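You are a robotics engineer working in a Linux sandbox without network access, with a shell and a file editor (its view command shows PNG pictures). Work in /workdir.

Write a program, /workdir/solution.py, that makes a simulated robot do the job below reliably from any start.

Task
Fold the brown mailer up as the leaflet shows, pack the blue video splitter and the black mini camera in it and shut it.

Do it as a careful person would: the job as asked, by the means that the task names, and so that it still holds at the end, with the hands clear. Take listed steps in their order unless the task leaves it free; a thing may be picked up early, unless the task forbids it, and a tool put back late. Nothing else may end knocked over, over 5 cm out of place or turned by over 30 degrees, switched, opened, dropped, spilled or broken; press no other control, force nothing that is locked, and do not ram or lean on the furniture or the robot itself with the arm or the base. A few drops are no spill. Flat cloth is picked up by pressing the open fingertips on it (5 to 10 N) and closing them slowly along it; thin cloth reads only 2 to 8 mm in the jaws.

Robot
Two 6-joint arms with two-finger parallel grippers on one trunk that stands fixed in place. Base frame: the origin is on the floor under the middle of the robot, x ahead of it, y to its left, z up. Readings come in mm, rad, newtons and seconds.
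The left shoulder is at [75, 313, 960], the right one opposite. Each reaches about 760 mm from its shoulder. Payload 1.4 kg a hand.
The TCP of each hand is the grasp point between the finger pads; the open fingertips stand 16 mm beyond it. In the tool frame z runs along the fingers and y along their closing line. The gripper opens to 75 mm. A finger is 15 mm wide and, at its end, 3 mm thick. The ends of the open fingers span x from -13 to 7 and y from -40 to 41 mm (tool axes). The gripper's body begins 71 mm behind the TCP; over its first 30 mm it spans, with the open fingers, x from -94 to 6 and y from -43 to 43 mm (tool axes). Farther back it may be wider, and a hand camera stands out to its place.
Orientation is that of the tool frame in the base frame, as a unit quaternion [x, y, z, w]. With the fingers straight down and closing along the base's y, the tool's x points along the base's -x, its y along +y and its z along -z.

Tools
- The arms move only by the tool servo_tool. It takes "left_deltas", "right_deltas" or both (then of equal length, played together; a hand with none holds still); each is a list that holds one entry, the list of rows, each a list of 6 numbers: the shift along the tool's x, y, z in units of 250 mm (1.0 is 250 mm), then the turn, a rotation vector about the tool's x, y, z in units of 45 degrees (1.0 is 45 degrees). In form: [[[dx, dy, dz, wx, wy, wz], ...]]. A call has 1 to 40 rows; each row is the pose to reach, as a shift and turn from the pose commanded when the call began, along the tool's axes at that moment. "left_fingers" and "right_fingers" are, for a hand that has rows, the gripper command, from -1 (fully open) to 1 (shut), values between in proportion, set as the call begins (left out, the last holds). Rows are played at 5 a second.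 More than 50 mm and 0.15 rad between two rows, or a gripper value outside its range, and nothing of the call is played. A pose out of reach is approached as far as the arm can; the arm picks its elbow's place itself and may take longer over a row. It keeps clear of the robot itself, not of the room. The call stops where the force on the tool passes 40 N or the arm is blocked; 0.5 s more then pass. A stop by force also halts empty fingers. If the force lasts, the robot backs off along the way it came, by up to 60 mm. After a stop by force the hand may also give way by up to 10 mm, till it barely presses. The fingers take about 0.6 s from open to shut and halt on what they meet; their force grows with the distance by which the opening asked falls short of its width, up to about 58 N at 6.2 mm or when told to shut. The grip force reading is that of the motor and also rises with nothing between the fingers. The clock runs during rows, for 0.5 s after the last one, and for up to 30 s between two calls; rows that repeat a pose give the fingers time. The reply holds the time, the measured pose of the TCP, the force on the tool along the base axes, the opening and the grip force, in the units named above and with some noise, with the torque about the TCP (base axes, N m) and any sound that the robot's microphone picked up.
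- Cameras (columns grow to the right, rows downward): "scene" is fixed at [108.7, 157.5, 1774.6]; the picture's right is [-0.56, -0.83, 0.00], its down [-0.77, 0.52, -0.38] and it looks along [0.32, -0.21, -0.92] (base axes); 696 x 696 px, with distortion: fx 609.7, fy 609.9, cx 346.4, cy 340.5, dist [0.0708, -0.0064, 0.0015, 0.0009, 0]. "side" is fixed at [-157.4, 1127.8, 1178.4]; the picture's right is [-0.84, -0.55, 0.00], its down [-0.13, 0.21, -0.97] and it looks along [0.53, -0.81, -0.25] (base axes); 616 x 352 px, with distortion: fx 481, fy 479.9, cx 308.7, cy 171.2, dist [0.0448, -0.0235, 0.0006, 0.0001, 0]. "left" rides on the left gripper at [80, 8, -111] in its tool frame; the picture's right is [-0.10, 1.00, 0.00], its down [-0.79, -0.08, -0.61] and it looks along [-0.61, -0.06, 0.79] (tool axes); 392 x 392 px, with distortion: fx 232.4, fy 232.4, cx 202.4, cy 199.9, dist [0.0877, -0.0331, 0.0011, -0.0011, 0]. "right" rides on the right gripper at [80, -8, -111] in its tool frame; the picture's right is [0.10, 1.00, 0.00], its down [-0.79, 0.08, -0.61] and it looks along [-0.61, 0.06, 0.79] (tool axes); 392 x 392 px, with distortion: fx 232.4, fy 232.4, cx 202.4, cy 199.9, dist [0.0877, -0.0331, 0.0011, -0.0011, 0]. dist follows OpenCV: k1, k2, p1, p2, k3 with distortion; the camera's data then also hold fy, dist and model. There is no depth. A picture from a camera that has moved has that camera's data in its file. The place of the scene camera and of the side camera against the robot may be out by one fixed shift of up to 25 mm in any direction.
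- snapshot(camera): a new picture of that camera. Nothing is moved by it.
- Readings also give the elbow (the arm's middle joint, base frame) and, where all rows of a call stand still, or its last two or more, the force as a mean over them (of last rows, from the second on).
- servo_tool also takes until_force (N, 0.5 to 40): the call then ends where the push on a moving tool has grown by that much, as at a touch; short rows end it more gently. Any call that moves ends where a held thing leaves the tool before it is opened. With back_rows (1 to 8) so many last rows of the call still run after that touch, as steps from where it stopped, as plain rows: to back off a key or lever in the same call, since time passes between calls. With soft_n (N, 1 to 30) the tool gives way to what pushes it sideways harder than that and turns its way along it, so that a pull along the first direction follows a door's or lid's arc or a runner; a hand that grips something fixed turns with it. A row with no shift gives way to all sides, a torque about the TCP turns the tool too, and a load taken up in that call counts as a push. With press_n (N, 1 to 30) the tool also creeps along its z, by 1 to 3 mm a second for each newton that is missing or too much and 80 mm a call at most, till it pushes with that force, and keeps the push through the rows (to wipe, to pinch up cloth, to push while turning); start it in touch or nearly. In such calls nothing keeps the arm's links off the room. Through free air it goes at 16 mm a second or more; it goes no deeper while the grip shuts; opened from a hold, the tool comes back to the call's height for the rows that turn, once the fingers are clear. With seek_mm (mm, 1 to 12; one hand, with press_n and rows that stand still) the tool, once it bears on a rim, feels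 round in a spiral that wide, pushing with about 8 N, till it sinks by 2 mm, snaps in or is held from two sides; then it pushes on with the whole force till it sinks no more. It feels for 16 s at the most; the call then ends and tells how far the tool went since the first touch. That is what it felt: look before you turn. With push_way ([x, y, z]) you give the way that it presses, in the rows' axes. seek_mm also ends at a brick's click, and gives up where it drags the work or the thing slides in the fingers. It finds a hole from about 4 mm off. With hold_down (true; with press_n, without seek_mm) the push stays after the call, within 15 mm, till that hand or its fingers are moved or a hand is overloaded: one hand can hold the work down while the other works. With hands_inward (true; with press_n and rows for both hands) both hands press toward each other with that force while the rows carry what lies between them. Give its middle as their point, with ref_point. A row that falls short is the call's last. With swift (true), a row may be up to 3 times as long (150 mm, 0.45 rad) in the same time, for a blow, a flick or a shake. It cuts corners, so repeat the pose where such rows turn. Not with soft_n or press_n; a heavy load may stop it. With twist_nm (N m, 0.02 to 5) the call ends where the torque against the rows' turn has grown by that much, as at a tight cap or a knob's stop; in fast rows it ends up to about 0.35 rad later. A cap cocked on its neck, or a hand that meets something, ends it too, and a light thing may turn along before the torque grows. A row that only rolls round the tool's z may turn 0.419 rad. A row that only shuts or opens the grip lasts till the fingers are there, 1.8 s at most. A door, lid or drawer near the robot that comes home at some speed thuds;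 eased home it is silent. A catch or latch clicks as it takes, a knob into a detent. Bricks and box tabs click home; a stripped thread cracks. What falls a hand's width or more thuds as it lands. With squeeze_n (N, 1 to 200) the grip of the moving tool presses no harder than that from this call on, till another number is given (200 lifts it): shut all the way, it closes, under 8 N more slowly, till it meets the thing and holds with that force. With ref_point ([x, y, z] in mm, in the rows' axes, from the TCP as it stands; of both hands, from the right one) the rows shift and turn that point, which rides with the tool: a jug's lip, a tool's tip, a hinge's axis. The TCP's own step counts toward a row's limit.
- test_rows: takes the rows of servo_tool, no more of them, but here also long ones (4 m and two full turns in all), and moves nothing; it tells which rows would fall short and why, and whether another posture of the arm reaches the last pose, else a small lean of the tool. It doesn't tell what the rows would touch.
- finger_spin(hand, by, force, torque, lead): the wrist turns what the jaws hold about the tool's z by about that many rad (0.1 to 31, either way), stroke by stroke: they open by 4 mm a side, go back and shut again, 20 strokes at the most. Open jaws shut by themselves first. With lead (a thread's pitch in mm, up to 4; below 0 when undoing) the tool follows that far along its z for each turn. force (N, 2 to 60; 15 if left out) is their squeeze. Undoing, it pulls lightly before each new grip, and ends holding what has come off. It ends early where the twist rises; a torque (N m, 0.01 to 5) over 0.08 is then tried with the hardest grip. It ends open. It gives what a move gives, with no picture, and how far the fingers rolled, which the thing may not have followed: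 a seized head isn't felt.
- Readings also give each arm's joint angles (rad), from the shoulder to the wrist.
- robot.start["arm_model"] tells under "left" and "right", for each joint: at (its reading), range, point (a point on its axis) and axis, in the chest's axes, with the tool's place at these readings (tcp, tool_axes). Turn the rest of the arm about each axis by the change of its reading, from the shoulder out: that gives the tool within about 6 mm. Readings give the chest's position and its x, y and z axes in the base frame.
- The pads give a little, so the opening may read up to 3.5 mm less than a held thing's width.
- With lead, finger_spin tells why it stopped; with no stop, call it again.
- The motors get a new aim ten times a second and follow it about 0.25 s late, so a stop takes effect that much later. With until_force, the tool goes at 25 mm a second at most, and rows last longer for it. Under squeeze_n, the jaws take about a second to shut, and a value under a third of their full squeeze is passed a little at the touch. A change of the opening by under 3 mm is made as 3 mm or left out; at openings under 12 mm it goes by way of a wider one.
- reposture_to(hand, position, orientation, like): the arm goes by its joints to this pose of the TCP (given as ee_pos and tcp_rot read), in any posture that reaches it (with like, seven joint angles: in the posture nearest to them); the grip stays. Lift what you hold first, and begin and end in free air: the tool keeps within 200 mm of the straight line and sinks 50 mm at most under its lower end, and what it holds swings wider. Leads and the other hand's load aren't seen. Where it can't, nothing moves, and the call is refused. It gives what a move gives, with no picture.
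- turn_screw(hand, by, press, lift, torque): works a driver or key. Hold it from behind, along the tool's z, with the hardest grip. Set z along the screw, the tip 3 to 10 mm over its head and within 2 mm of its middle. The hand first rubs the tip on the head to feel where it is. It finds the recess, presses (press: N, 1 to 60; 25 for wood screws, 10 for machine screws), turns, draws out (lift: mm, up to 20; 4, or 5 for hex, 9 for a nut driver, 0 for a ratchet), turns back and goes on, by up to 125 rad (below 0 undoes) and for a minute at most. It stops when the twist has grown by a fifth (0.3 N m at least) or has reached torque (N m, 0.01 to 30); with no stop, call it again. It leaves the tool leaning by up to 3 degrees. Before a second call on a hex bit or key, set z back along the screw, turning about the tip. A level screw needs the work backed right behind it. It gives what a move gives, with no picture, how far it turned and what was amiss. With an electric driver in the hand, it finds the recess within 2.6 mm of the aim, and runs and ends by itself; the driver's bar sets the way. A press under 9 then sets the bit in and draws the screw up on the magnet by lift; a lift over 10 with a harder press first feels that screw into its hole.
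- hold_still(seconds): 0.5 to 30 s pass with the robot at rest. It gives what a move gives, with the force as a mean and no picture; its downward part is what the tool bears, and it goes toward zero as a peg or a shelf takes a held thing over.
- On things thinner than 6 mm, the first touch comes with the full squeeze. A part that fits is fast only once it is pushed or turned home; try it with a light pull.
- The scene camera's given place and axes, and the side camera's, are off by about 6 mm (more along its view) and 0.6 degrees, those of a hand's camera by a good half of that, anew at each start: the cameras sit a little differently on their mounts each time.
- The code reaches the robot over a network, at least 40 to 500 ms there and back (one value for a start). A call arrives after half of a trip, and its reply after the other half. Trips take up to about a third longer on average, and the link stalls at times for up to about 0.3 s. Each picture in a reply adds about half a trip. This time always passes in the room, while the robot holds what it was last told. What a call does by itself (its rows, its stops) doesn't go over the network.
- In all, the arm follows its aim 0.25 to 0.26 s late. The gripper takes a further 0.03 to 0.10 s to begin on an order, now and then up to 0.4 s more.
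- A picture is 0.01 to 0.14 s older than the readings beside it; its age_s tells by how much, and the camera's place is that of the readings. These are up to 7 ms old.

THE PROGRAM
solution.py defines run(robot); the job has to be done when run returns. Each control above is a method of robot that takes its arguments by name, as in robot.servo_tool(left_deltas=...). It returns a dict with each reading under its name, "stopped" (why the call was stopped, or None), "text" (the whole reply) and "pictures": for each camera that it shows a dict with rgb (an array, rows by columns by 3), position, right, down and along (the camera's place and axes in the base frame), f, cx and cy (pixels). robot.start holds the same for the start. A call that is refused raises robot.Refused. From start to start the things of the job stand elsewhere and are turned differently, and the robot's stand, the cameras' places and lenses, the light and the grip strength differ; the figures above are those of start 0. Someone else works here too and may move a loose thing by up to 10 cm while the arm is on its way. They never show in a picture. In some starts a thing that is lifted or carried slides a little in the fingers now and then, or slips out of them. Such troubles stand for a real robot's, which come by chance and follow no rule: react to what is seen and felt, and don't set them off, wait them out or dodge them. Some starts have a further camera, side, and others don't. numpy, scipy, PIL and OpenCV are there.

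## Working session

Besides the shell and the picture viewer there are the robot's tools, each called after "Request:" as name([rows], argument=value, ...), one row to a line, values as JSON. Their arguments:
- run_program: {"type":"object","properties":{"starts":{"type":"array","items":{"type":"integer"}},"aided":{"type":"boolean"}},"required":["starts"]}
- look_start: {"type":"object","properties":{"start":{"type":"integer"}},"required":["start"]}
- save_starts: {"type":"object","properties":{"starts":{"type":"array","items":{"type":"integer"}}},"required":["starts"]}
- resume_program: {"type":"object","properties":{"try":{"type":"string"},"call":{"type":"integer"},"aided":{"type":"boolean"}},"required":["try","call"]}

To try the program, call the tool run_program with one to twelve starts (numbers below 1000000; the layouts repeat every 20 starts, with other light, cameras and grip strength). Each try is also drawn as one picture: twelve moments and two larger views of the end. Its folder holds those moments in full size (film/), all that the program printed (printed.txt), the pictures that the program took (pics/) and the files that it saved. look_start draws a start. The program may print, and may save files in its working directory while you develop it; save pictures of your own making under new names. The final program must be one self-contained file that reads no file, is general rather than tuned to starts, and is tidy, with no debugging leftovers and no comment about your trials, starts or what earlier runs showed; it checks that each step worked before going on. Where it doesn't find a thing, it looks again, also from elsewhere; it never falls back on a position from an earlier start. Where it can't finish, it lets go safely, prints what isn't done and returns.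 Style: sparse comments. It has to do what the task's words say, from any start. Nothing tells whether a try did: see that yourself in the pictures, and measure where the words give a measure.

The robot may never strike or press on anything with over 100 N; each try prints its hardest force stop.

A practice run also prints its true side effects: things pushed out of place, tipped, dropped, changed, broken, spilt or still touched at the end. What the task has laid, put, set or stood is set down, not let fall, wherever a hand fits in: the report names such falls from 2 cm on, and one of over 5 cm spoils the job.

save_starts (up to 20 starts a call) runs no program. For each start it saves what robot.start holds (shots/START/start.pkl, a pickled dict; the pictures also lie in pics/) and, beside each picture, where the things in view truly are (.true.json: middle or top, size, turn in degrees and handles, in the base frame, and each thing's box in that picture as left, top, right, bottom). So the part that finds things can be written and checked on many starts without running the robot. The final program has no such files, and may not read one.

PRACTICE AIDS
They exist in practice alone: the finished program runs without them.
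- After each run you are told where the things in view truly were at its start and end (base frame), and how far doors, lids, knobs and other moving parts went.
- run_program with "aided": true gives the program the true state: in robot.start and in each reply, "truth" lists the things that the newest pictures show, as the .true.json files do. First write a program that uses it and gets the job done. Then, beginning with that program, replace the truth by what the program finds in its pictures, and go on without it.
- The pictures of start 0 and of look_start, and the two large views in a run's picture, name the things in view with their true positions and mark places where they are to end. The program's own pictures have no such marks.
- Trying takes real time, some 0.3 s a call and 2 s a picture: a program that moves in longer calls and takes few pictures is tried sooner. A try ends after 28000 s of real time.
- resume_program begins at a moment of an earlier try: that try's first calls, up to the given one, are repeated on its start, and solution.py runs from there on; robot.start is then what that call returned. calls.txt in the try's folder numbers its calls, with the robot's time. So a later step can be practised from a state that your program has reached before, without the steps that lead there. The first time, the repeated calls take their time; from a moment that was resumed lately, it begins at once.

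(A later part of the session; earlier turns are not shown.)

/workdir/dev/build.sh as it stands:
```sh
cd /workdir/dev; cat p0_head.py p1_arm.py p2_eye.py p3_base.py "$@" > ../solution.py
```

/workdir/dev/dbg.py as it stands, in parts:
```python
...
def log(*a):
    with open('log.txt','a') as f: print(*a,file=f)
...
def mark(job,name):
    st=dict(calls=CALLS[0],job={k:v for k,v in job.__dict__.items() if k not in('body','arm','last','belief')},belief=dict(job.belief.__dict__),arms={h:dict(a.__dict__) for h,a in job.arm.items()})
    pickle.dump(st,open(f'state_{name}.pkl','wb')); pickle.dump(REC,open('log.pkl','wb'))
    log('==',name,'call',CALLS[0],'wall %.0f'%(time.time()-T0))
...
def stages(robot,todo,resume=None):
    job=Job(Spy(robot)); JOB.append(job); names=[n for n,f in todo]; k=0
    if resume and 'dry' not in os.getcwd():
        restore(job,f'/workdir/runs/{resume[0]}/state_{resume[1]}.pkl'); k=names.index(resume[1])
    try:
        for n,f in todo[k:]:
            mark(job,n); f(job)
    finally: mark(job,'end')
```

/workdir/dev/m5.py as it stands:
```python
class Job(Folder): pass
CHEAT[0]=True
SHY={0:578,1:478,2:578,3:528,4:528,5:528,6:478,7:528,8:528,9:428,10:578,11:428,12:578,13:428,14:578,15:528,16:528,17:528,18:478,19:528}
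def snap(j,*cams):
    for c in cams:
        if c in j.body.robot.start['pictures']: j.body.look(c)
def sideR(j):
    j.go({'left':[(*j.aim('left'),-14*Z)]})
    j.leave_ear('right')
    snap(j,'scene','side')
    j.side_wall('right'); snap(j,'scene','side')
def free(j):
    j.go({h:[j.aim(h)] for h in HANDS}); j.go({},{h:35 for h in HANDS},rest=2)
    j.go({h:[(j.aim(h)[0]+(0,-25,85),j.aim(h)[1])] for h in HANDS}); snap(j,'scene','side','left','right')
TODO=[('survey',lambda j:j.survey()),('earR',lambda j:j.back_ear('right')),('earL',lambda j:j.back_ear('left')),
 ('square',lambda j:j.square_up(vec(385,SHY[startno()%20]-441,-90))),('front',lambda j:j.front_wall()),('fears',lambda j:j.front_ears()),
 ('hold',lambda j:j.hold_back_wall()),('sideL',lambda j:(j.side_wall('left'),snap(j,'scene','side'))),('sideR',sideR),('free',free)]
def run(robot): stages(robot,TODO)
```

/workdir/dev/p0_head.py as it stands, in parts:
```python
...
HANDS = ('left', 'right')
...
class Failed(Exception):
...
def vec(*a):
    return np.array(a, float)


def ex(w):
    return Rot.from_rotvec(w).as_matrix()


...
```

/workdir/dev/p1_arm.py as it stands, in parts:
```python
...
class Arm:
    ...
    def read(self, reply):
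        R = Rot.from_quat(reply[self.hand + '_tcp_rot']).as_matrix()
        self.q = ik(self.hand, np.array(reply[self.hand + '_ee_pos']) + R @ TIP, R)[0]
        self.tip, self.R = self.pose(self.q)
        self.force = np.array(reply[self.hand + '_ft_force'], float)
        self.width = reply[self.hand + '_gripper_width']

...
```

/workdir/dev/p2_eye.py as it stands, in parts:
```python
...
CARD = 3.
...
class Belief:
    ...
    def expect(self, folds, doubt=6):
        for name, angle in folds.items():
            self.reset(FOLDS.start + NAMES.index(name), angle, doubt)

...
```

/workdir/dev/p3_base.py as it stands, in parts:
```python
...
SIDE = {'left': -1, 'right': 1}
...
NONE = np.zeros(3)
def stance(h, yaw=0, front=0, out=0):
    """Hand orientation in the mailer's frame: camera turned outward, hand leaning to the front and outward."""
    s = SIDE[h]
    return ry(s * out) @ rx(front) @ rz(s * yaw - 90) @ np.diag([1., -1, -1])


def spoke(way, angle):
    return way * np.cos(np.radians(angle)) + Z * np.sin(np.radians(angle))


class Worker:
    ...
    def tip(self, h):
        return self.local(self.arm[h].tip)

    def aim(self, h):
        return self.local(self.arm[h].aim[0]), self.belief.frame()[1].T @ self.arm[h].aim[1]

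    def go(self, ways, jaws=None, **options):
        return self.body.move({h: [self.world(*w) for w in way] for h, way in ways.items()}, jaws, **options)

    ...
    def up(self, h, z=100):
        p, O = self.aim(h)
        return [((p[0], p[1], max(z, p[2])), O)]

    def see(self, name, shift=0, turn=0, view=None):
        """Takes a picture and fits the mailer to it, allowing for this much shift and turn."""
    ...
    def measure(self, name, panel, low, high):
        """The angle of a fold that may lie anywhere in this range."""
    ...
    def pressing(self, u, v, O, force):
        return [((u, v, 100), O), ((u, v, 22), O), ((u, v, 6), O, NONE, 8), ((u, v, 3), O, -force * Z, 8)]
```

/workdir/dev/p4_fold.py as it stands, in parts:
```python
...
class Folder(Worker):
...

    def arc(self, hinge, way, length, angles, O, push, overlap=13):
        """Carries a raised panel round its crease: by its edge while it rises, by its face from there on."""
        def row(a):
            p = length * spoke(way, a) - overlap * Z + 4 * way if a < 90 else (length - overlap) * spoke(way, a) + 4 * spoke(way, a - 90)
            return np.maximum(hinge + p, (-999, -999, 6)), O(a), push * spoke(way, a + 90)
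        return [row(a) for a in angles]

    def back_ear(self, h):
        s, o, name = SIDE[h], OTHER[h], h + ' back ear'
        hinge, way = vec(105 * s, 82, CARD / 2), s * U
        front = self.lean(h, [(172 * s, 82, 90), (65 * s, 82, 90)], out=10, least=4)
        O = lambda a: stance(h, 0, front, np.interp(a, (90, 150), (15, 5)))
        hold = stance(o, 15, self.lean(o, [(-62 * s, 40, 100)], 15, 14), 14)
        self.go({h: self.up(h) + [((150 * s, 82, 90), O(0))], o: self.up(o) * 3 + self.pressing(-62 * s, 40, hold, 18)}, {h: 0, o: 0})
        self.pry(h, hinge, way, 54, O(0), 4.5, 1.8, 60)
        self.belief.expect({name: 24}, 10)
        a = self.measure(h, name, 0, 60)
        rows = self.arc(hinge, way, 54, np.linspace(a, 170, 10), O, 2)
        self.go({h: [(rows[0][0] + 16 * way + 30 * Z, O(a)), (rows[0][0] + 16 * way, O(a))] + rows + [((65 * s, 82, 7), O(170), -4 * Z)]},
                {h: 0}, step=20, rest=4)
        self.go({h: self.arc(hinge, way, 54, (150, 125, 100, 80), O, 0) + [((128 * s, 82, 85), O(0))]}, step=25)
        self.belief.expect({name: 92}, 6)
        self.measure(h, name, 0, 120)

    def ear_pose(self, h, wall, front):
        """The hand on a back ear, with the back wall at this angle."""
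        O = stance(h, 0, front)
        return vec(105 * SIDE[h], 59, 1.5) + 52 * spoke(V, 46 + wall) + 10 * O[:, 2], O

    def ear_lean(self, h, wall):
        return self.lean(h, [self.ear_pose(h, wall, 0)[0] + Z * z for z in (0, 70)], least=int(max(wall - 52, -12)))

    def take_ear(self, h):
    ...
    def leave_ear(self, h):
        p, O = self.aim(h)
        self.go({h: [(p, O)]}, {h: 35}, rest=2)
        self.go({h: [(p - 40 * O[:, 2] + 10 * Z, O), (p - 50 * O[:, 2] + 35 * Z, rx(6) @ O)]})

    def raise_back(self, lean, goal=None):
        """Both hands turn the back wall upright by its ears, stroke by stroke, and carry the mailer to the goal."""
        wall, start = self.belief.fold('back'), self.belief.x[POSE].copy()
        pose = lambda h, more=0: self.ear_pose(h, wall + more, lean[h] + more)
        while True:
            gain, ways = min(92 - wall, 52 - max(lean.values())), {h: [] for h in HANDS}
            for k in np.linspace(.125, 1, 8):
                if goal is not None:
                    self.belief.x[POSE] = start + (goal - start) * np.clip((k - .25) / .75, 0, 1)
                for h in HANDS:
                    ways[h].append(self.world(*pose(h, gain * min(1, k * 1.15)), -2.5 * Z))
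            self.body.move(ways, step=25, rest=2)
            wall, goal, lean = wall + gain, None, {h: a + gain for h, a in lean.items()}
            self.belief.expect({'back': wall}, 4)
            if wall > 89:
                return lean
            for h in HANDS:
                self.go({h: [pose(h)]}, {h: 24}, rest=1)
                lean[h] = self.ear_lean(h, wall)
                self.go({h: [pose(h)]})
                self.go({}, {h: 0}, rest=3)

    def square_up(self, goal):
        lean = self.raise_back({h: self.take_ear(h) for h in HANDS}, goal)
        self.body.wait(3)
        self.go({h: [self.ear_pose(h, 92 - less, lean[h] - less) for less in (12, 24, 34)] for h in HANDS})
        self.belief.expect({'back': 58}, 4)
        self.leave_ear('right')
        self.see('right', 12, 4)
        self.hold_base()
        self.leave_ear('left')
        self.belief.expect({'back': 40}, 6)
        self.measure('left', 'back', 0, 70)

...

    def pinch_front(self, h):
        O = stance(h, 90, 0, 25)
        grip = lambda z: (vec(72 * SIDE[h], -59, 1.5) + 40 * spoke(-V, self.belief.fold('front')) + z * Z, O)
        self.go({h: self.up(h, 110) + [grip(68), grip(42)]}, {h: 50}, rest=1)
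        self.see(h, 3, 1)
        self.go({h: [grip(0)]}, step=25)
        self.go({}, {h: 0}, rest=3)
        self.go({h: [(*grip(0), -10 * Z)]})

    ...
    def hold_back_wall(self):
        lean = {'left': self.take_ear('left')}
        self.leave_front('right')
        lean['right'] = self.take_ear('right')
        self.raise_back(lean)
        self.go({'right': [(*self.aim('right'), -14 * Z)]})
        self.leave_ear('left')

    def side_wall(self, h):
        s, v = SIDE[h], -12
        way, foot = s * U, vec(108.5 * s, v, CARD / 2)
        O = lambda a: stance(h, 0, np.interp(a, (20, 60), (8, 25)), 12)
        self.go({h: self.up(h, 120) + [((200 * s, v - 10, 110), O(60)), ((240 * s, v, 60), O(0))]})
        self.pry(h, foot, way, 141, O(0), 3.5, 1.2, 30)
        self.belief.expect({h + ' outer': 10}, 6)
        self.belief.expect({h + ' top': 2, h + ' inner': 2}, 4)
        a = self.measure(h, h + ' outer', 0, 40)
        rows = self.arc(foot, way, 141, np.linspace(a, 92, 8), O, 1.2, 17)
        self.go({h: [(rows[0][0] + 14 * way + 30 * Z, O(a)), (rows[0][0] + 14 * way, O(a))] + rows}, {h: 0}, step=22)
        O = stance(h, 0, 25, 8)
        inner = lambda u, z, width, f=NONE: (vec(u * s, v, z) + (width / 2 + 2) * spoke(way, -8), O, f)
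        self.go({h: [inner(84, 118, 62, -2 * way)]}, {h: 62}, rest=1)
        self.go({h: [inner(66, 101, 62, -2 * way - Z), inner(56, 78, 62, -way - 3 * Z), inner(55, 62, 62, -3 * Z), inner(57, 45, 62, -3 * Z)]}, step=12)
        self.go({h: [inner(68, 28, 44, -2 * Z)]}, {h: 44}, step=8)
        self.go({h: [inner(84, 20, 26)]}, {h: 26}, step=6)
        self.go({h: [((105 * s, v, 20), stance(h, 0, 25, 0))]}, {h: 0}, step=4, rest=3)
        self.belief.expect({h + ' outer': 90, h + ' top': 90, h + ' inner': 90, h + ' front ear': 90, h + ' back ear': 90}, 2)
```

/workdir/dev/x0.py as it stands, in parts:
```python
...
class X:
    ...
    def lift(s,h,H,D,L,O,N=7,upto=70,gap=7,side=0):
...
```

Request:
run_program(starts=[0,4,2], aided=true)

```text
start 0: the program ran to its end; ended at 318 s after 173 calls; force stops 0; side effects: none; picture: runs/015_start0/film.png
truly, at the start (base frame, mm): brown mailer middle [388.0, 78.0, 741.0], turned -107.0 degrees; blue video splitter middle [634.0, -148.0, 750.0], turned 117.0 degrees; brown mailer inside top [392.0, 77.0, 743.0], turned -107.0 degrees; black mini camera middle [640.0, 245.0, 751.0], turned -14.0 degrees; folded work shorts middle [408.0, 578.0, 764.0], turned -89.0 degrees; folded work shorts middle [402.0, 569.0, 748.0], turned -91.0 degrees; top tool cabinet drawer middle [551.0, -600.0, 872.0], slid to 0.0 (shut 0.0, open 375.0); second tool cabinet drawer middle [551.0, -600.0, 779.0], slid to 0.0 (shut 0.0, open 375.0); brown mailer left front ear middle [337.0, 230.0, 741.0], turned to -0.0 degrees (shut 90.0, open 0.0); brown mailer left inner wall middle [450.0, 286.0, 741.0], turned to 0.0 degrees (shut 90.0, open 0.0); brown mailer right inner wall middle [326.0, -129.0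, 741.0], turned to 0.0 degrees (shut 90.0, open 0.0); brown mailer left wall top middle [439.0, 251.0, 741.0], turned to 0.0 degrees (shut 90.0, open 0.0); brown mailer left outer wall middle [428.0, 215.0, 741.0], turned to -0.0 degrees (shut 90.0, open 0.0); brown mailer right wall top middle [337.0, -94.0, 741.0], turned to 0.0 degrees (shut 90.0, open 0.0); third tool cabinet drawer middle [551.0, -600.0, 685.0], slid to 0.0 (shut 0.0, open 375.0)
truly, at the end (base frame, mm): brown mailer middle [374.0, 130.0, 742.0], turned -87.0 degrees; blue video splitter middle [634.0, -148.0, 750.0], turned 117.0 degrees; brown mailer inside top [378.0, 130.0, 743.0], turned -87.0 degrees; black mini camera middle [640.0, 245.0, 751.0], turned -14.0 degrees; brown mailer right front ear middle [290.0, -6.0, 742.0], turned to 0.4 degrees (shut 90.0, open 0.0); brown mailer left front ear middle [276.0, 256.0, 742.0], turned to 0.3 degrees (shut 90.0, open 0.0); brown mailer right outer wall middle [382.0, -13.0, 742.0], turned to 0.2 degrees (shut 90.0, open 0.0); brown mailer left outer wall middle [367.0, 272.0, 741.0], turned to -0.0 degrees (shut 90.0, open 0.0); brown mailer left back ear middle [434.0, 239.0, 783.0], turned to 88.3 degrees (shut 90.0, open 0.0); brown mailer right back ear middle [444.0, 29.0, 783.0], turned to 91.4 degrees (shut 90.0, open 0.0); brown mailer right wall top middle [384.0, -50.0, 742.0], turned to -0.3 degrees (shut 90.0, open 0.0); brown mailer left wall top middle [365.0, 309.0, 742.0], turned to 0.3 degrees (shut 90.0, open 0.0); brown mailer front wall middle [282.0, 125.0, 742.0], turned to 0.2 degrees (shut 90.0, open 0.0); brown mailer right inner wall middle [386.0, -87.0, 742.0], turned to -0.2 degrees (shut 90.0, open 0.0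); brown mailer left inner wall middle [363.0, 346.0, 742.0], turned to 0.2 degrees (shut 90.0, open 0.0); brown mailer back wall middle [458.0, 134.0, 765.0], turned to 43.4 degrees (shut 90.0, open 0.0)
truly, parts that move: top tool cabinet drawer slides from 0 (shut) to 375 (open) mm: 0 at the start, 0 to 0 on the way, 0 at the end; second tool cabinet drawer slides from 0 (shut) to 375 (open) mm: 0 at the start, 0 to 0 on the way, 0 at the end; brown mailer left front ear turns from 90 (shut) to 0 (open) degrees: -0 at the start, -0 to 0.3 on the way, 0.3 at the end; brown mailer left inner wall turns from 90 (shut) to 0 (open) degrees: 0 at the start, -0.9 to 2.7 on the way, 0.2 at the end; brown mailer right inner wall turns from 90 (shut) to 0 (open) degrees: 0 at the start, -0.2 to 2.6 on the way, -0.2 at the end; brown mailer left wall top turns from 90 (shut) to 0 (open) degrees: 0 at the start, -0.9 to 3 on the way, 0.3 at the end; brown mailer left outer wall turns from 90 (shut) to 0 (open) degrees: -0 at the start, -0 to 3.6 on the way, -0 at the end; brown mailer right wall top turns from 90 (shut) to 0 (open) degrees: 0 at the start, -0.3 to 2.9 on the way, -0.3 at the end

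start 4: the program ran to its end; ended at 273 s after 172 calls; force stops 0; side effects: none; picture: runs/015_start4/film.png
truly, at the start (base frame, mm): brown mailer middle [441.0, 12.0, 741.0], turned -61.0 degrees; blue video splitter middle [674.0, -166.0, 750.0], turned 27.0 degrees; brown mailer inside top [444.0, 14.0, 743.0], turned -61.0 degrees; black mini camera middle [668.0, 292.0, 751.0], turned 23.0 degrees; brown mailer front wall middle [360.0, -34.0, 741.0], turned to 0.0 degrees (shut 90.0, open 0.0); brown mailer right front ear middle [425.0, -148.0, 741.0], turned to -0.0 degrees (shut 90.0, open 0.0); folded work shorts middle [458.0, 528.0, 764.0], turned -89.0 degrees; folded work shorts middle [452.0, 519.0, 748.0], turned -91.0 degrees; brown mailer right outer wall middle [511.0, -113.0, 741.0], turned to -0.0 degrees (shut 90.0, open 0.0); brown mailer left front ear middle [296.0, 81.0, 741.0], turned to -0.0 degrees (shut 90.0, open 0.0); brown mailer right wall top middle [529.0, -145.0, 741.0], turned to 0.0 degrees (shut 90.0, open 0.0); brown mailer right inner wall middle [547.0, -177.0, 741.0], turned to 0.0 degrees (shut 90.0, open 0.0); brown mailer left inner wall middle [334.0, 200.0, 741.0], turned to 0.0 degrees (shut 90.0, open 0.0); brown mailer left outer wall middle [371.0, 136.0, 741.0], turned to -0.0 degrees (shut 90.0, open 0.0); brown mailer back wall middle [522.0, 57.0, 741.0], turned to -0.0 degrees (shut 90.0, open 0.0); brown mailer right back ear middle [585.0, -58.0, 741.0], turned to 0.0 degrees (shut 90.0, open 0.0)
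truly, at the end (base frame, mm): brown mailer middle [476.0, 35.0, 741.0], turned -107.0 degrees; blue video splitter middle [674.0, -166.0, 750.0], turned 27.0 degrees; brown mailer inside top [480.0, 34.0, 743.0], turned -107.0 degrees; black mini camera middle [668.0, 292.0, 751.0], turned 23.0 degrees; brown mailer left front ear middle [443.0, 183.0, 769.0], turned to 1.0 degrees (shut 90.0, open 0.0); brown mailer right front ear middle [365.0, -68.0, 769.0], turned to 0.7 degrees (shut 90.0, open 0.0); brown mailer left outer wall middle [519.0, 171.0, 742.0], turned to 0.5 degrees (shut 90.0, open 0.0); brown mailer right outer wall middle [434.0, -101.0, 742.0], turned to 0.0 degrees (shut 90.0, open 0.0); brown mailer right back ear middle [507.0, -84.0, 783.0], turned to 91.1 degrees (shut 90.0, open 0.0); brown mailer left back ear middle [570.0, 117.0, 783.0], turned to 88.2 degrees (shut 90.0, open 0.0); brown mailer front wall middle [403.0, 58.0, 770.0], turned to 58.0 degrees (shut 90.0, open 0.0); brown mailer left wall top middle [530.0, 207.0, 743.0], turned to 14.1 degrees (shut 90.0, open 0.0); brown mailer right wall top middle [423.0, -137.0, 742.0], turned to 9.8 degrees (shut 90.0, open 0.0); brown mailer left inner wall middle [540.0, 241.0, 753.0], turned to 0.4 degrees (shut 90.0, open 0.0); brown mailer right inner wall middle [412.0, -171.0, 748.0], turned to -0.4 degrees (shut 90.0, open 0.0); brown mailer back wall middle [557.0, 10.0, 765.0], turned to 43.1 degrees (shut 90.0, open 0.0)
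truly, parts that move: brown mailer front wall turns from 90 (shut) to 0 (open) degrees: 0 at the start, 0 to 114.9 on the way, 58 at the end; brown mailer right front ear turns from 90 (shut) to 0 (open) degrees: -0 at the start, -0 to 0.8 on the way, 0.7 at the end; brown mailer right outer wall turns from 90 (shut) to 0 (open) degrees: -0 at the start, -0.3 to 2.2 on the way, 0 at the end; brown mailer left front ear turns from 90 (shut) to 0 (open) degrees: -0 at the start, -0 to 1.1 on the way, 1 at the end; brown mailer right wall top turns from 90 (shut) to 0 (open) degrees: 0 at the start, 0 to 30.4 on the way, 9.8 at the end; brown mailer right inner wall turns from 90 (shut) to 0 (open) degrees: 0 at the start, -1.1 to 14.7 on the way, -0.4 at the end; brown mailer left inner wall turns from 90 (shut) to 0 (open) degrees: 0 at the start, -0.8 to 14.6 on the way, 0.4 at the end; brown mailer left outer wall turns from 90 (shut) to 0 (open) degrees: -0 at the start, -0.5 to 2.2 on the way, 0.5 at the end

start 2: the program ran to its end; ended at 295 s after 167 calls; force stops 0; side effects: none; picture: runs/015_start2/film.png
truly, at the start (base frame, mm): brown mailer middle [278.0, 110.0, 741.0], turned -84.0 degrees; blue video splitter middle [457.0, -160.0, 750.0], turned -155.0 degrees; brown mailer inside top [282.0, 111.0, 743.0], turned -84.0 degrees; black mini camera middle [500.0, 337.0, 751.0], turned -38.0 degrees; brown mailer right outer wall middle [294.0, -31.0, 741.0], turned to -0.0 degrees (shut 90.0, open 0.0); brown mailer right wall top middle [299.0, -68.0, 741.0], turned to 0.0 degrees (shut 90.0, open 0.0); folded work shorts middle [358.0, 578.0, 764.0], turned -89.0 degrees; brown mailer right inner wall middle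 [303.0, -105.0, 741.0], turned to 0.0 degrees (shut 90.0, open 0.0); brown mailer right front ear middle [202.0, -30.0, 741.0], turned to -0.0 degrees (shut 90.0, open 0.0); folded work shorts middle [352.0, 569.0, 748.0], turned -91.0 degrees; brown mailer right back ear middle [384.0, -10.0, 741.0], turned to 0.0 degrees (shut 90.0, open 0.0); brown mailer front wall middle [186.0, 100.0, 741.0], turned to 0.0 degrees (shut 90.0, open 0.0); brown mailer back wall middle [371.0, 121.0, 741.0], turned to -0.0 degrees (shut 90.0, open 0.0); brown mailer right lid wing middle [476.0, 10.0, 741.0], turned to 0.0 degrees (shut 90.0, open 0.0); brown mailer lid middle [462.0, 131.0, 741.0], turned to -0.0 degrees (shut 90.0, open 0.0); brown mailer left inner wall middle [254.0, 326.0, 741.0], turned to 0.0 degrees (shut 90.0, open 0.0)
truly, at the end (base frame, mm): brown mailer middle [379.0, 132.0, 741.0], turned -85.0 degrees; blue video splitter middle [528.0, -165.0, 750.0], turned -152.0 degrees; brown mailer inside top [383.0, 133.0, 743.0], turned -85.0 degrees; black mini camera middle [500.0, 337.0, 751.0], turned -38.0 degrees; brown mailer right front ear middle [300.0, -7.0, 742.0], turned to 0.5 degrees (shut 90.0, open 0.0); brown mailer right outer wall middle [392.0, -9.0, 742.0], turned to 0.2 degrees (shut 90.0, open 0.0); brown mailer left front ear middle [275.0, 255.0, 742.0], turned to 0.6 degrees (shut 90.0, open 0.0); brown mailer left outer wall middle [366.0, 274.0, 742.0], turned to 0.0 degrees (shut 90.0, open 0.0); brown mailer right back ear middle [453.0, 31.0, 783.0], turned to 84.5 degrees (shut 90.0, open 0.0); brown mailer left back ear middle [433.0, 244.0, 783.0], turned to 87.3 degrees (shut 90.0, open 0.0); brown mailer right wall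 top middle [395.0, -47.0, 742.0], turned to -0.2 degrees (shut 90.0, open 0.0); brown mailer left wall top middle [362.0, 312.0, 742.0], turned to 0.1 degrees (shut 90.0, open 0.0); brown mailer right inner wall middle [399.0, -83.0, 742.0], turned to -0.3 degrees (shut 90.0, open 0.0); brown mailer front wall middle [286.0, 124.0, 742.0], turned to 0.2 degrees (shut 90.0, open 0.0); brown mailer left inner wall middle [359.0, 348.0, 742.0], turned to 0.0 degrees (shut 90.0, open 0.0); brown mailer back wall middle [462.0, 140.0, 765.0], turned to 43.8 degrees (shut 90.0, open 0.0)
truly, parts that move: brown mailer right outer wall turns from 90 (shut) to 0 (open) degrees: -0 at the start, -0 to 3.3 on the way, 0.2 at the end; brown mailer right wall top turns from 90 (shut) to 0 (open) degrees: 0 at the start, -0.2 to 2.8 on the way, -0.2 at the end; brown mailer right inner wall turns from 90 (shut) to 0 (open) degrees: 0 at the start, -0.3 to 2.5 on the way, -0.3 at the end; brown mailer right front ear turns from 90 (shut) to 0 (open) degrees: -0 at the start, -0 to 0.5 on the way, 0.5 at the end; brown mailer right back ear turns from 90 (shut) to 0 (open) degrees: 0 at the start, 0 to 172 on the way, 84.5 at the end; brown mailer front wall turns from 90 (shut) to 0 (open) degrees: 0 at the start, -0.1 to 0.6 on the way, 0.2 at the end; brown mailer back wall turns from 90 (shut) to 0 (open) degrees: -0 at the start, -0.1 to 92.3 on the way, 43.8 at the end; brown mailer right lid wing turns from 90 (shut) to 0 (open) degrees: 0 at the start, 0 to 0 on the way, 0 at the end
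```

```bash
cd /workdir; grep -v "  see" runs/015_start0/log.txt | awk '/== square/{f=1} f' | cut -c1-170 | head -75
```

```text
== square call 33 wall 107
take_ear:4 #34 66s L -104,91,69 e1,-2,-1 F-1,1,1 w45 lbe=94 rbe=94 @388,78,-107
take_ear:6 #36 68s L -106,95,29 e-1,-1,-0 F-1,-1,1 w45 lbe=94 rbe=94 @388,78,-107
take_ear:7 #37 70s L -105,95,27 e0,-1,-2 F1,3,2 w2 lbe=89 rbe=94 @388,78,-107
rise:3 #38 72s R 60,43,113 e-1,1,3 F3,-1,-1 w0 lbe=90 rbe=94 @388,78,-106
take_ear:4 #39 74s R 106,97,70 e1,2,-1 F-3,2,0 w44 lbe=90 rbe=94 @388,78,-106
take_ear:6 #41 76s R 106,96,28 e1,1,-0 F1,-2,0 w44 lbe=90 rbe=94 @388,78,-106
take_ear:7 #42 78s R 105,96,28 e0,1,-0 F-1,-0,1 w2 lbe=90 rbe=89 @388,78,-106
raise_back:11 #43 83s L -102,62,46 e3,-2,-2 F1,1,1 w2 | R 108,61,48 e3,-2,1 F3,-2,6 w2 bw=45 lbe=88 rbe=91 @375,126,-90
raise_back:17 #44 84s L -107,63,47 e-2,-1,-0 F0,2,-2 w24 bw=45 lbe=88 rbe=91 @375,126,-90
raise_back:19 #45 87s L -106,52,44 e-1,-3,0 F1,-5,1 w24 bw=45 lbe=88 rbe=91 @375,126,-90
raise_back:20 #46 89s L -104,53,44 e1,-2,0 F-0,-3,1 w2 bw=45 lbe=89 rbe=90 @375,129,-90
raise_back:17 #47 90s R 102,64,49 e-3,1,2 F2,-2,1 w24 bw=45 lbe=89 rbe=90 @375,129,-90
raise_back:19 #48 92s R 106,57,45 e1,-0,1 F5,-7,1 w24 bw=45 lbe=89 rbe=90 @375,129,-90
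raise_back:20 #49 94s R 106,58,45 e1,-0,1 F-0,-0,2 w2 bw=45 lbe=89 rbe=91 @375,129,-90
raise_back:11 #50 97s L -104,26,36 e1,-3,5 F0,-2,9 w2 | R 105,31,37 e-0,-0,4 F2,-1,3 w2 bw=85 lbe=87 rbe=92 @376,129,-89
raise_back:17 #51 98s L -104,29,37 e1,0,6 F-1,-1,0 w24 bw=85 lbe=88 rbe=92 @376,129,-89
raise_back:19 #52 99s L -104,27,32 e1,-2,1 F-0,-4,1 w24 bw=85 lbe=88 rbe=92 @376,129,-89
raise_back:20 #53 101s L -104,27,32 e1,-1,1 F0,-2,1 w2 bw=85 lbe=88 rbe=92 @376,129,-89
raise_back:17 #54 102s R 104,32,38 e-1,1,5 F0,0,-0 w24 bw=85 lbe=88 rbe=92 @376,129,-89
raise_back:19 #55 104s R 106,29,30 e1,0,-0 F3,-3,1 w24 bw=85 lbe=88 rbe=92 @376,129,-89
raise_back:20 #56 106s R 106,30,31 e1,1,-0 F-0,-0,1 w2 bw=85 lbe=88 rbe=92 @377,129,-89
raise_back:11 #57 108s L -104,25,29 e1,-2,1 F0,3,2 w2 | R 104,27,28 e-1,0,-0 F-2,2,1 w2 bw=89 lbe=87 rbe=92 @377,129,-88
wait #58 112s  bw=89 lbe=88 rbe=92 @377,129,-89
square_up:3 #59 114s L -105,47,41 e-0,-1,-1 F-1,-5,-1 w2 | R 106,44,43 e1,-3,1 F4,-7,0 w2 bw=54 lbe=90 rbe=90 @377,130,-90 tilt 1
leave_ear:2 #60 116s R 106,46,42 e1,-2,0 F-1,1,1 w35 bw=54 lbe=89 rbe=90 @377,131,-90 tilt 1
leave_ear:3 #61 118s R 103,44,128 e-2,1,1 F-5,4,1 w35 bw=54 lbe=89 rbe=90 @376,131,-90 tilt 1
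hold_base:2 #63 125s R 63,16,-3 e8,-6,-6 F2,-1,27 w52 bw=54 lbe=89 rbe=90 @376,131,-89
leave_ear:2 #64 127s L -105,50,39 e-1,-2,-3 F0,0,1 w35 bw=44 lbe=89 rbe=90 @376,131,-89
leave_ear:3 #65 128s L -102,50,130 e2,3,3 F-0,4,1 w35 bw=44 lbe=89 rbe=90 @376,131,-89
  MEASURE left back 44 true 44 lead 4.1
== front call 66 wall 272
front_wall:3 #67 133s L -62,-115,81 e-0,0,1 F-1,1,1 w35 bw=44 lbe=89 rbe=90 @376,131,-89
pry:6 #68 135s L -63,-121,10 e-0,-4,-3 F1,0,2 w32 bw=44 rbe=90 @376,131,-89
pry:8 #70 137s L -64,-118,6 e-2,-1,2 F1,-1,10 w32 bw=44 rbe=90 @376,131,-89
pry:11 #71 138s L -64,-109,6 e-2,0,0 F-1,-6,5 w32 bw=44 rbe=90 @376,131,-90
pry:17 #72 141s L -43,-62,45 e20,45,25 F1,0,-0 w32 bw=44 lbe=89 rbe=90 @377,131,-90
pry:21 #73 143s L -43,-83,63 e0,1,2 F-1,-1,-2 w32 bw=44 lbe=89 rbe=90 @377,131,-90
  MEASURE left front 1 true 0 lead 7.1
front_wall:9 #75 149s L -65,-6,54 e-3,25,5 F1,-2,1 w0 bw=44 lbe=89 rbe=90 @377,131,-90
front_wall:11 #76 151s L -69,-14,4 e-7,-9,-3 F-1,-0,12 w0 | R 60,42,45 e0,0,-0 F-0,-0,-1 w52 bw=44 lbe=89 rbe=90 @377,131,-90
front_wall:13 #77 153s R 59,37,3 e4,-3,0 F1,1,12 w0 bw=44 lbe=89 rbe=90 @377,131,-90
front_wall:14 #78 156s L -70,-84,107 e2,1,2 F1,-0,-1 w0 bw=44 lbe=89 rbe=90 @377,131,-90
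  MEASURE left front -1 true 0 lead 9.6
== fears call 79 wall 331
pinch_fron:3 #80 159s L -72,-99,43 e0,0,-1 F0,0,2 w50 bw=44 rbe=90 @377,131,-90
pinch_fron:5 #82 161s L -72,-101,6 e-0,-2,5 F-3,-5,15 w49 bw=44 rbe=90 @377,131,-90
pinch_fron:6 #83 163s L -70,-97,6 e2,2,5 F-1,-1,11 w0 bw=44 rbe=90 @377,131,-90
pinch_fron:7 #84 164s L -71,-97,5 e1,2,4 F-1,0,23 w0 bw=44 rbe=90 @377,131,-90
rise:3 #85 166s R 57,39,109 e0,-1,-1 F3,-3,-2 w0 bw=44 lbe=89 rbe=86 @377,131,-90
front_ear:4 #86 170s R 144,-102,79 e1,-1,-1 F0,-0,2 w0 bw=44 lbe=89 rbe=86 @377,131,-90
front_ear:7 #88 175s R 72,-71,40 e6,-20,-4 F-1,2,-1 w0 bw=44 lbe=89 rbe=86 @377,131,-90
front_ear:8 #89 177s R 128,-31,112 e1,0,2 F3,-2,-2 w0 lbe=89 rbe=86 @377,131,-90
  MEASURE right right front ear 2 true 0 lead 5.0
pinch_fron:3 #91 183s R 73,-99,44 e1,-0,-0 F0,1,1 w50 bw=44 lbe=89 rbe=86 @377,131,-90
pinch_fron:5 #93 185s R 75,-98,7 e3,1,6 F3,-0,8 w50 bw=44 lbe=89 rbe=86 @377,131,-90
pinch_fron:6 #94 187s R 70,-96,8 e-2,3,6 F3,-1,5 w0 bw=43 lbe=89 rbe=86 @377,131,-90
pinch_fron:7 #95 188s R 71,-96,6 e-1,3,5 F2,-0,14 w0 bw=43 lbe=89 rbe=86 @377,131,-90
leave_fron:2 #96 189s L -66,-96,6 e3,2,5 F-3,-3,12 w0 bw=43 lbe=89 rbe=86 @377,131,-90
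leave_fron:3 #97 191s L -65,-78,8 e4,19,7 F-1,2,7 w45 bw=43 lbe=89 rbe=86 @377,131,-90
leave_fron:4 #98 192s L -70,-96,72 e-1,1,1 F-1,0,-2 w45 bw=43 lbe=89 rbe=86 @377,131,-90
rise:3 #99 193s L -72,-99,112 e-2,-1,2 F1,0,-3 w45 bw=43 lbe=89 rbe=86 @377,131,-90
front_ear:4 #100 197s L -142,-102,79 e1,-1,-1 F1,-1,1 w0 bw=43 lbe=89 rbe=86 @377,131,-90
front_ear:7 #102 202s L -70,-77,42 e-4,-26,-2 F-0,2,1 w0 bw=43 lbe=89 rbe=86 @377,131,-90
front_ear:8 #103 204s L -128,-30,109 e-1,1,-1 F1,0,-1 w0 lbe=89 rbe=86 @377,131,-90
  MEASURE left left front ear -0 true 0 lead 4.3
== hold call 104 wall 424
take_ear:4 #105 208s L -103,61,82 e2,-3,-3 F-1,-4,0 w45 bw=43 lbe=89 rbe=86 @377,131,-90
take_ear:6 #107 210s L -104,57,42 e1,-1,-1 F-1,1,1 w45 bw=43 lbe=89 @377,131,-90
take_ear:7 #108 212s L -104,55,40 e1,-3,-4 F-0,-0,2 w2 bw=43 lbe=90 @377,131,-90
leave_fron:2 #109 213s R 68,-94,8 e-2,3,6 F2,1,8 w0 bw=43 lbe=90 @377,131,-90
leave_fron:3 #110 215s R 66,-91,8 e-5,6,7 F2,-1,3 w44 bw=43 lbe=90 @377,131,-90
leave_fron:4 #111 216s R 72,-94,74 e1,3,2 F-0,0,-1 w44 bw=43 lbe=90 @377,131,-90
rise:3 #112 218s R 74,-95,111 e3,2,1 F1,1,-2 w44 bw=43 lbe=90 rbe=86 @377,131,-90
take_ear:4 #113 222s R 105,54,82 e0,1,-3 F-0,-0,0 w44 bw=43 lbe=90 rbe=86 @377,131,-90
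```

```bash
cd /workdir; grep -v "  see" runs/015_start4/log.txt | awk '/== front/{f=1} f' | cut -c1-170 | head -32;  grep -v "  see" runs/015_start2/log.txt | awk '/== front/{f=1} f' | cut -c1-170 | head -14
```

```text
== front call 66 wall 230
front_wall:3 #67 114s L -64,-115,78 e-2,-0,-2 F-1,-0,2 w35 bw=43 lbe=89 rbe=91 @373,85,-89
pry:6 #68 115s L -65,-121,12 e-2,-3,-2 F1,-0,1 w32 bw=43 rbe=91 @373,85,-89
pry:8 #70 117s L -62,-117,2 e-0,0,-2 F1,0,2 w32 bw=43 rbe=91 @373,85,-89
pry:11 #71 118s L -61,-108,1 e1,2,-1 F-0,-5,3 w32 bw=43 rbe=91 @373,85,-89
pry:17 #72 120s L -63,-102,16 e-1,3,0 F-0,-7,-6 w32 bw=43 fw=12 rbe=91 @375,85,-90
pry:19 #73 122s L -64,-80,53 e-2,-5,-4 F-1,-8,0 w32 bw=43 fw=49 rbe=91 @376,86,-90
pry:21 #74 124s L -62,-102,69 e2,-0,1 F-1,0,-2 w32 bw=43 fw=21 lbe=89 rbe=91 @376,86,-90
  MEASURE left front 23 true 21 lead 19.6
front_wall:9 #76 127s L -60,-36,50 e2,-5,1 F0,-8,4 w0 bw=42 fw=115 lbe=89 rbe=91 @377,86,-91
front_wall:11 #77 130s L -69,-17,2 e-7,-12,-5 F-1,-1,12 w0 | R 60,43,44 e-0,1,-1 F-1,0,-2 w52 bw=40 fw=60 rbe=91 @449,71,-108
front_wall:13 #78 132s R 57,38,4 e2,-2,1 F4,-4,14 w0 bw=40 fw=60 lbe=89 rbe=91 @449,71,-108
front_wall:14 #79 134s L -72,-83,106 e-0,2,1 F0,0,-1 w0 bw=40 fw=60 lbe=89 rbe=91 @449,71,-108
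  MEASURE left front 72 true 60 lead 11.5
== fears call 80 wall 281
pinch_fron:3 #81 137s L -73,-79,75 e-1,0,-4 F1,0,2 w50 bw=40 fw=60 lbe=89 rbe=91 @449,71,-108
pinch_fron:5 #83 139s L -73,-80,33 e-1,-1,-3 F-0,-0,1 w50 bw=40 fw=60 lbe=89 rbe=91 @449,71,-108
pinch_fron:6 #84 140s L -74,-82,31 e-2,-3,-5 F2,1,-1 w0 bw=40 fw=60 lbe=89 rbe=91 @449,71,-108
pinch_fron:7 #85 141s L -79,-94,20 e-7,-15,-16 F0,-0,0 w0 bw=40 fw=60 lbe=89 rbe=91 @449,71,-108
rise:3 #86 143s R 44,60,110 e-2,-1,-0 F-2,3,0 w0 bw=40 fw=60 lbe=89 rbe=91 @447,69,-108
front_ear:4 #87 147s R 146,-103,79 e3,-2,-1 F0,-1,1 w0 bw=40 fw=60 lbe=89 rbe=91 @447,69,-108
front_ear:7 #89 152s R 71,-71,44 e5,-20,-0 F1,-1,-0 w0 bw=39 fw=59 lbe=89 rbe=91 @458,75,-109
front_ear:8 #90 154s R 128,-32,111 e1,-1,1 F-1,0,-2 w0 bw=39 fw=59 lbe=89 rbe=91 @458,74,-109
  MEASURE right right front ear 27 true 1 lead 1.5
pinch_fron:3 #92 160s R 75,-82,75 e3,-3,-3 F1,-0,1 w50 bw=39 fw=59 lbe=89 rbe=91 @458,74,-109
pinch_fron:5 #94 162s R 72,-82,33 e0,-3,-3 F2,-1,2 w50 bw=39 fw=59 lbe=89 rbe=91 @458,74,-109
pinch_fron:6 #95 163s R 73,-83,31 e1,-3,-4 F1,-0,1 w0 bw=39 fw=59 lbe=89 rbe=91 @458,74,-109
pinch_fron:7 #96 164s R 105,-93,5 e33,-13,-30 F0,-1,2 w0 bw=39 fw=59 lbe=89 rbe=91 @458,74,-109
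leave_fron:2 #97 166s L -73,-87,26 e-1,-8,-10 F-1,1,-0 w0 bw=39 fw=59 lbe=89 rbe=91 @458,74,-109
leave_fron:3 #98 167s L -73,-85,28 e-1,-6,-9 F-1,1,-1 w45 bw=39 fw=59 lbe=89 rbe=91 @458,74,-109
leave_fron:4 #99 168s L -73,-80,105 e-1,-0,-1 F-0,2,-1 w45 bw=39 fw=59 lbe=89 rbe=91 @458,74,-109
front_ear:4 #100 171s L -142,-102,78 e1,-1,-2 F1,2,1 w0 bw=39 fw=59 lbe=89 rbe=91 @458,74,-109
== front call 59 wall 238
front_wall:3 #60 118s L -61,-116,81 e1,-1,1 F1,1,-0 w35 bw=42 lbe=88 rbe=92 @378,134,-87
pry:6 #61 119s L -64,-119,12 e-2,-1,-2 F-1,-0,1 w32 bw=42 rbe=92 @378,134,-87
pry:8 #63 122s L -64,-119,6 e-1,-1,2 F-1,-3,11 w32 bw=42 rbe=92 @378,134,-87
pry:11 #64 123s L -63,-116,6 e-1,-6,-0 F1,-7,11 w32 bw=42 rbe=92 @378,134,-87
pry:11 #65 124s L -62,-109,8 e0,0,2 F-1,-4,3 w32 bw=42 rbe=92 @379,134,-87
pry:17 #66 126s L -40,-63,43 e22,44,23 F1,1,-1 w32 bw=42 lbe=88 rbe=92 @379,134,-87
pry:21 #67 128s L -40,-85,58 e0,-1,-1 F-0,0,-3 w32 bw=42 lbe=88 rbe=92 @379,134,-87
  MEASURE left front 0 true -0 lead 8.7
front_wall:9 #69 134s L -63,-7,55 e-1,24,7 F0,-3,1 w0 bw=42 lbe=88 rbe=92 @379,134,-87
front_wall:11 #70 136s L -69,-11,7 e-7,-6,-0 F-0,-3,13 w0 | R 60,44,46 e0,2,1 F-5,6,-1 w52 bw=42 lbe=88 rbe=92 @379,134,-87
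front_wall:13 #71 138s R 57,37,2 e2,-3,-1 F-1,-0,13 w0 bw=42 lbe=88 rbe=92 @379,134,-87
front_wall:14 #72 140s L -72,-86,106 e0,-1,1 F1,1,-3 w0 bw=42 lbe=88 rbe=92 @379,134,-87
  MEASURE left front -2 true 1 lead 8.2
```

```bash
cd /workdir/dev; python3 - <<'E'
s=open('p4_fold.py').read()
a=s.index("    def arc(self"); b=s.index("    def back_ear")
s=s[:a]+'''    def lift(self, h, hinge, way, length, O, force, lift, angles, width):
        """Leans a pad on the edge of a panel that stands a little off the table, and raises it further."""
        outer = width / 2 * O[:, 1] * np.sign(O[:, 1] @ way)
        depth = min(length * spoke(way, angles[0])[2] - 3, 16)
        pad = lambda a, gap, f=NONE: (hinge + length * spoke(way, a) - depth * (Z + way * abs(O[2, 1])) + gap * way - outer,
                                      O, np.r_[f, np.cross(outer, f)])
        row = lambda a, share: pad(a, -1, -force * spoke(way, a) + spoke(way, a + 90) * lift * share)
        self.go({h: [(pad(angles[0], 14)[0] + 40 * Z, O), pad(angles[0], 14)]}, {h: width}, step=25)
        self.go({h: [pad(angles[0], 0), row(angles[0], 0)] + [row(a, 1) for a in np.linspace(*angles, 9)[1:]]}, step=10, rest=2)
        p = self.tip(h)
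        self.go({h: [(p + 8 * way - 6 * Z, O), (p + 34 * way - 6 * Z, O), (p + 36 * way + 20 * Z, O)]}, step=15)

    def arc(self, hinge, way, length, angles, O, push, overlap=13):
        """Carries a raised panel round its crease: by its edge while it rises, by its face from there on."""
        def row(a):
            p = length * spoke(way, a) - overlap * Z + 4 * way if a < 90 else (length - overlap) * spoke(way, a) + 4 * spoke(way, a - 90)
            along = max(a + 90, 150)
            return np.maximum(hinge + p, (-999, -999, 6)), O(a), push * spoke(way, along) / np.sin(np.radians(along - a))
        return [row(a) for a in angles]

'''+s[b:]
s=s.replace("least=int(max(wall - 52, -12)))","least=int(max(wall - 60, -12)))")
s=s.replace("52 - max(lean.values())","58 - max(lean.values())")
a=s.index("    def square_up"); b=s.index("    def pinch_front")
s=s[:a]+'''    def rock(self, way, edge, beyond, force, angle):
        """Both hands tilt the mailer over an edge of its base, so that the table bends the panel beyond that edge."""
        held, pivot = {h: self.aim(h) for h in HANDS}, edge * way

        def row(h, a, share):
            R, f = ex(np.cross(Z, way) * np.radians(a)), -force * share * Z
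            p = pivot + R @ (held[h][0] - pivot)
            return p, R @ held[h][1], np.r_[f, np.cross((beyond * way - (p - pivot) * np.abs(way)), f)]
        angles = np.linspace(0, angle, 8)
        self.go({h: [row(h, a, min(a / 12, 1)) for a in angles] for h in HANDS}, rest=6)
        self.go({h: [row(h, a, .5) for a in angles[-2::-1]] for h in HANDS})

    def square_up(self, goal):
        lean = self.raise_back({h: self.take_ear(h) for h in HANDS}, goal)
        self.rock(-V, 59, 38, 3.5, 40)
        self.go({h: [self.ear_pose(h, 92 - less, lean[h] - less) for less in (12, 24, 34)] for h in HANDS})
        self.belief.expect({'back': 58, 'front': 15}, 4)
        self.leave_ear('right')
        self.see('right', 12, 4)
        self.hold_base()
        self.leave_ear('left')
        self.belief.expect({'back': 43}, 6)
        self.measure('left', 'back', 0, 70)

    def hold_base(self):
        hold = stance('right', 90, 0, 25)
        self.go({'right': self.up('right', 120) + [((85, 10, 120), hold)] + self.pressing(52, 33, hold, 28)}, {'right': 24})

    def front_wall(self):
        h, hinge = 'left', vec(-62, -59, CARD / 2)
        low = stance(h, 90, 14, 5)
        self.go({h: self.up(h, 110) + [((-120, -50, 110), stance(h, 60, 6, 15)), ((-62, -115, 80), low)]}, {h: 40}, rest=1)
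        a = self.measure(h, 'front', 0, 60)
        self.lift(h, hinge, -V, 68, low, 4.5, 4, (a, 72), 40)
        self.belief.expect({'front': 30}, 10)
        a = self.measure(h, 'front', 0, 60)
        O = lambda a: stance(h, 90, np.interp(a, (25, 60, 90, 150), (10, 14, 14, 5)), np.interp(a, (20, 90), (10, 25)))
        rows = self.arc(hinge, -V, 68, np.linspace(a, 170, 12), O, 4.5)
        self.go({h: [(rows[0][0] - 14 * V + 30 * Z, O(a)), (rows[0][0] - 14 * V, O(a))] + rows + [((-62, -8, 7), O(170), -8 * Z)]},
                {h: 0}, step=20, rest=5)
        self.go({h: self.arc(hinge, -V, 68, (150, 125, 100, 80), O, 0) + [((-72, -85, 105), O(80))]}, step=25)
        self.belief.expect({'front': 92}, 6)
        if self.measure(h, 'front', 0, 120) < 70:
            raise Failed('front')

'''+s[b:]
s=s.replace('''        self.raise_back(lean)
''','''        self.raise_back(lean)
        for h in HANDS:
            self.rock(SIDE[h] * U, 108.5, 30, 2, 38)
            self.belief.expect({h + ' outer': 14}, 4)
''')
a=s.index("        self.go({h: self.up(h, 120) + [((200 * s"); b=s.index("        rows = self.arc(foot")
s=s[:a]+'''        self.go({h: self.up(h, 120) + [((200 * s, v - 10, 110), O(60)), ((215 * s, v - 10, 100), O(0))]}, {h: 60}, rest=1)
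        a = self.measure(h, h + ' outer', 0, 40)
        self.lift(h, foot, way, 141, O(0), 2.2, 1.2, (a, 68), 60)
        self.belief.expect({h + ' outer': 30}, 6)
        self.belief.expect({h + ' top': 2, h + ' inner': 2}, 4)
        a = self.measure(h, h + ' outer', 0, 60)
'''+s[b:]
open('p4_fold.py','w').write(s)
s=open('dbg.py').read()
s=s.replace("    finally: mark(job,'end')","    except Failed as e: log('FAILED',e)\n    finally: mark(job,'end')")
open('dbg.py','w').write(s)
E
sh build.sh p4_fold.py dbg.py m5.py; python3 dry.py 0 4 2 13
```

```text
   rock:9 left margin 0.02 row 7 [0.37, 0.61, 3.03, -1.52, 1.92, 0.11] [340.0, 248.0, 773.0]
   rock:9 left platform 14
   rock:10 left margin 0.03 row 0 [0.34, 0.47, 3.03, -1.43, 1.89, 0.12] [353.0, 245.0, 794.0]
   rock:9 right margin 0.00 row 7 [1.03, 1.35, 0.24, 1.52, 2.34, 0.91] [399.0, 85.0, 856.0]
   rock:10 right margin 0.00 row 1 [0.99, 1.31, 0.24, 1.51, 2.28, 0.86] [407.0, 79.0, 869.0]
start 0 time 262 calls 121
start 4 time 264 calls 121
   survey:2 left margin 0.02 row 1 [-0.9, 0.43, 1.17, 1.52, 1.57, -0.9] [256.0, 600.0, 1013.0]
   survey:2 right margin 0.02 row 1 [0.87, 0.35, 1.24, 1.52, 1.57, 0.87] [251.0, -20.0, 1022.0]
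   rock:9 left margin 0.02 row 7 [0.37, 0.61, 3.03, -1.52, 1.92, 0.11] [340.0, 248.0, 773.0]
   rock:9 left platform 14
   rock:10 left margin 0.03 row 0 [0.34, 0.47, 3.03, -1.43, 1.89, 0.12] [353.0, 245.0, 794.0]
   leave_ear:3 right margin 0.00 row 1 [0.68, 1.32, 0.25, 1.51, 1.59, 0.68] [434.0, 35.0, 842.0]
   rock:9 right margin 0.00 row 7 [1.03, 1.35, 0.24, 1.52, 2.34, 0.91] [399.0, 85.0, 856.0]
   rock:10 right margin 0.00 row 1 [0.99, 1.31, 0.24, 1.51, 2.28, 0.86] [407.0, 79.0, 869.0]
start 2 time 262 calls 121
start 13 time 252 calls 114
```

```bash
cd /workdir/dev; python3 - <<'E'
s=open('p4_fold.py').read()
s=s.replace('''            return p, R @ held[h][1], np.r_[f, np.cross((beyond''','''            return p - way * a * 1.2, R @ held[h][1], np.r_[f, np.cross((beyond''')
s=s.replace('''        self.go({h: [self.ear_pose(h, 92 - less, lean[h] - less) for less in (12, 24, 34)] for h in HANDS})
        self.belief.expect({'back': 58, 'front': 15}, 4)
        self.leave_ear('right')
''','''        self.leave_ear('right')
        self.go({'left': [self.ear_pose('left', 92 - less, lean['left'] - less) for less in (12, 24, 34)]})
        self.belief.expect({'back': 58, 'front': 15}, 4)
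''')
open('p4_fold.py','w').write(s)
E
sh build.sh p4_fold.py dbg.py m5.py; python3 dry.py 0 4 2 13
```

```text
   rock:9 right margin 0.00 row 8 [0.99, 1.33, 0.24, 1.52, 2.34, 0.85] [415.0, 70.0, 866.0]
   rock:10 right margin 0.00 row 0 [0.98, 1.29, 0.24, 1.51, 2.33, 0.85] [419.0, 71.0, 882.0]
start 0 time 262 calls 121
start 4 time 264 calls 121
   survey:2 left margin 0.02 row 1 [-0.9, 0.43, 1.17, 1.52, 1.57, -0.9] [256.0, 600.0, 1013.0]
   survey:2 right margin 0.02 row 1 [0.87, 0.35, 1.24, 1.52, 1.57, 0.87] [251.0, -20.0, 1022.0]
   rock:9 right margin 0.00 row 8 [0.99, 1.33, 0.24, 1.52, 2.34, 0.85] [415.0, 70.0, 866.0]
   rock:10 right margin 0.00 row 0 [0.98, 1.29, 0.24, 1.51, 2.33, 0.85] [419.0, 71.0, 882.0]
start 2 time 263 calls 121
start 13 time 252 calls 114
```

```bash
cd /workdir/dev; python3 - <<'E'
s=open('p4_fold.py').read()
s=s.replace("return p - way * a * 1.2, R","return p - (1.2 * way + abs(way[0]) * V) * a, R")
open('p4_fold.py','w').write(s)
E
sh build.sh p4_fold.py dbg.py m5.py; python3 dry.py 0 13
```

```text
   rock:9 right margin 0.00 row 8 [1.04, 1.32, 0.24, 1.52, 2.34, 0.93] [394.0, 93.0, 867.0]
   rock:10 right margin 0.00 row 0 [1.03, 1.29, 0.24, 1.51, 2.33, 0.92] [398.0, 93.0, 883.0]
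start 0 time 262 calls 121
start 13 time 252 calls 114
```

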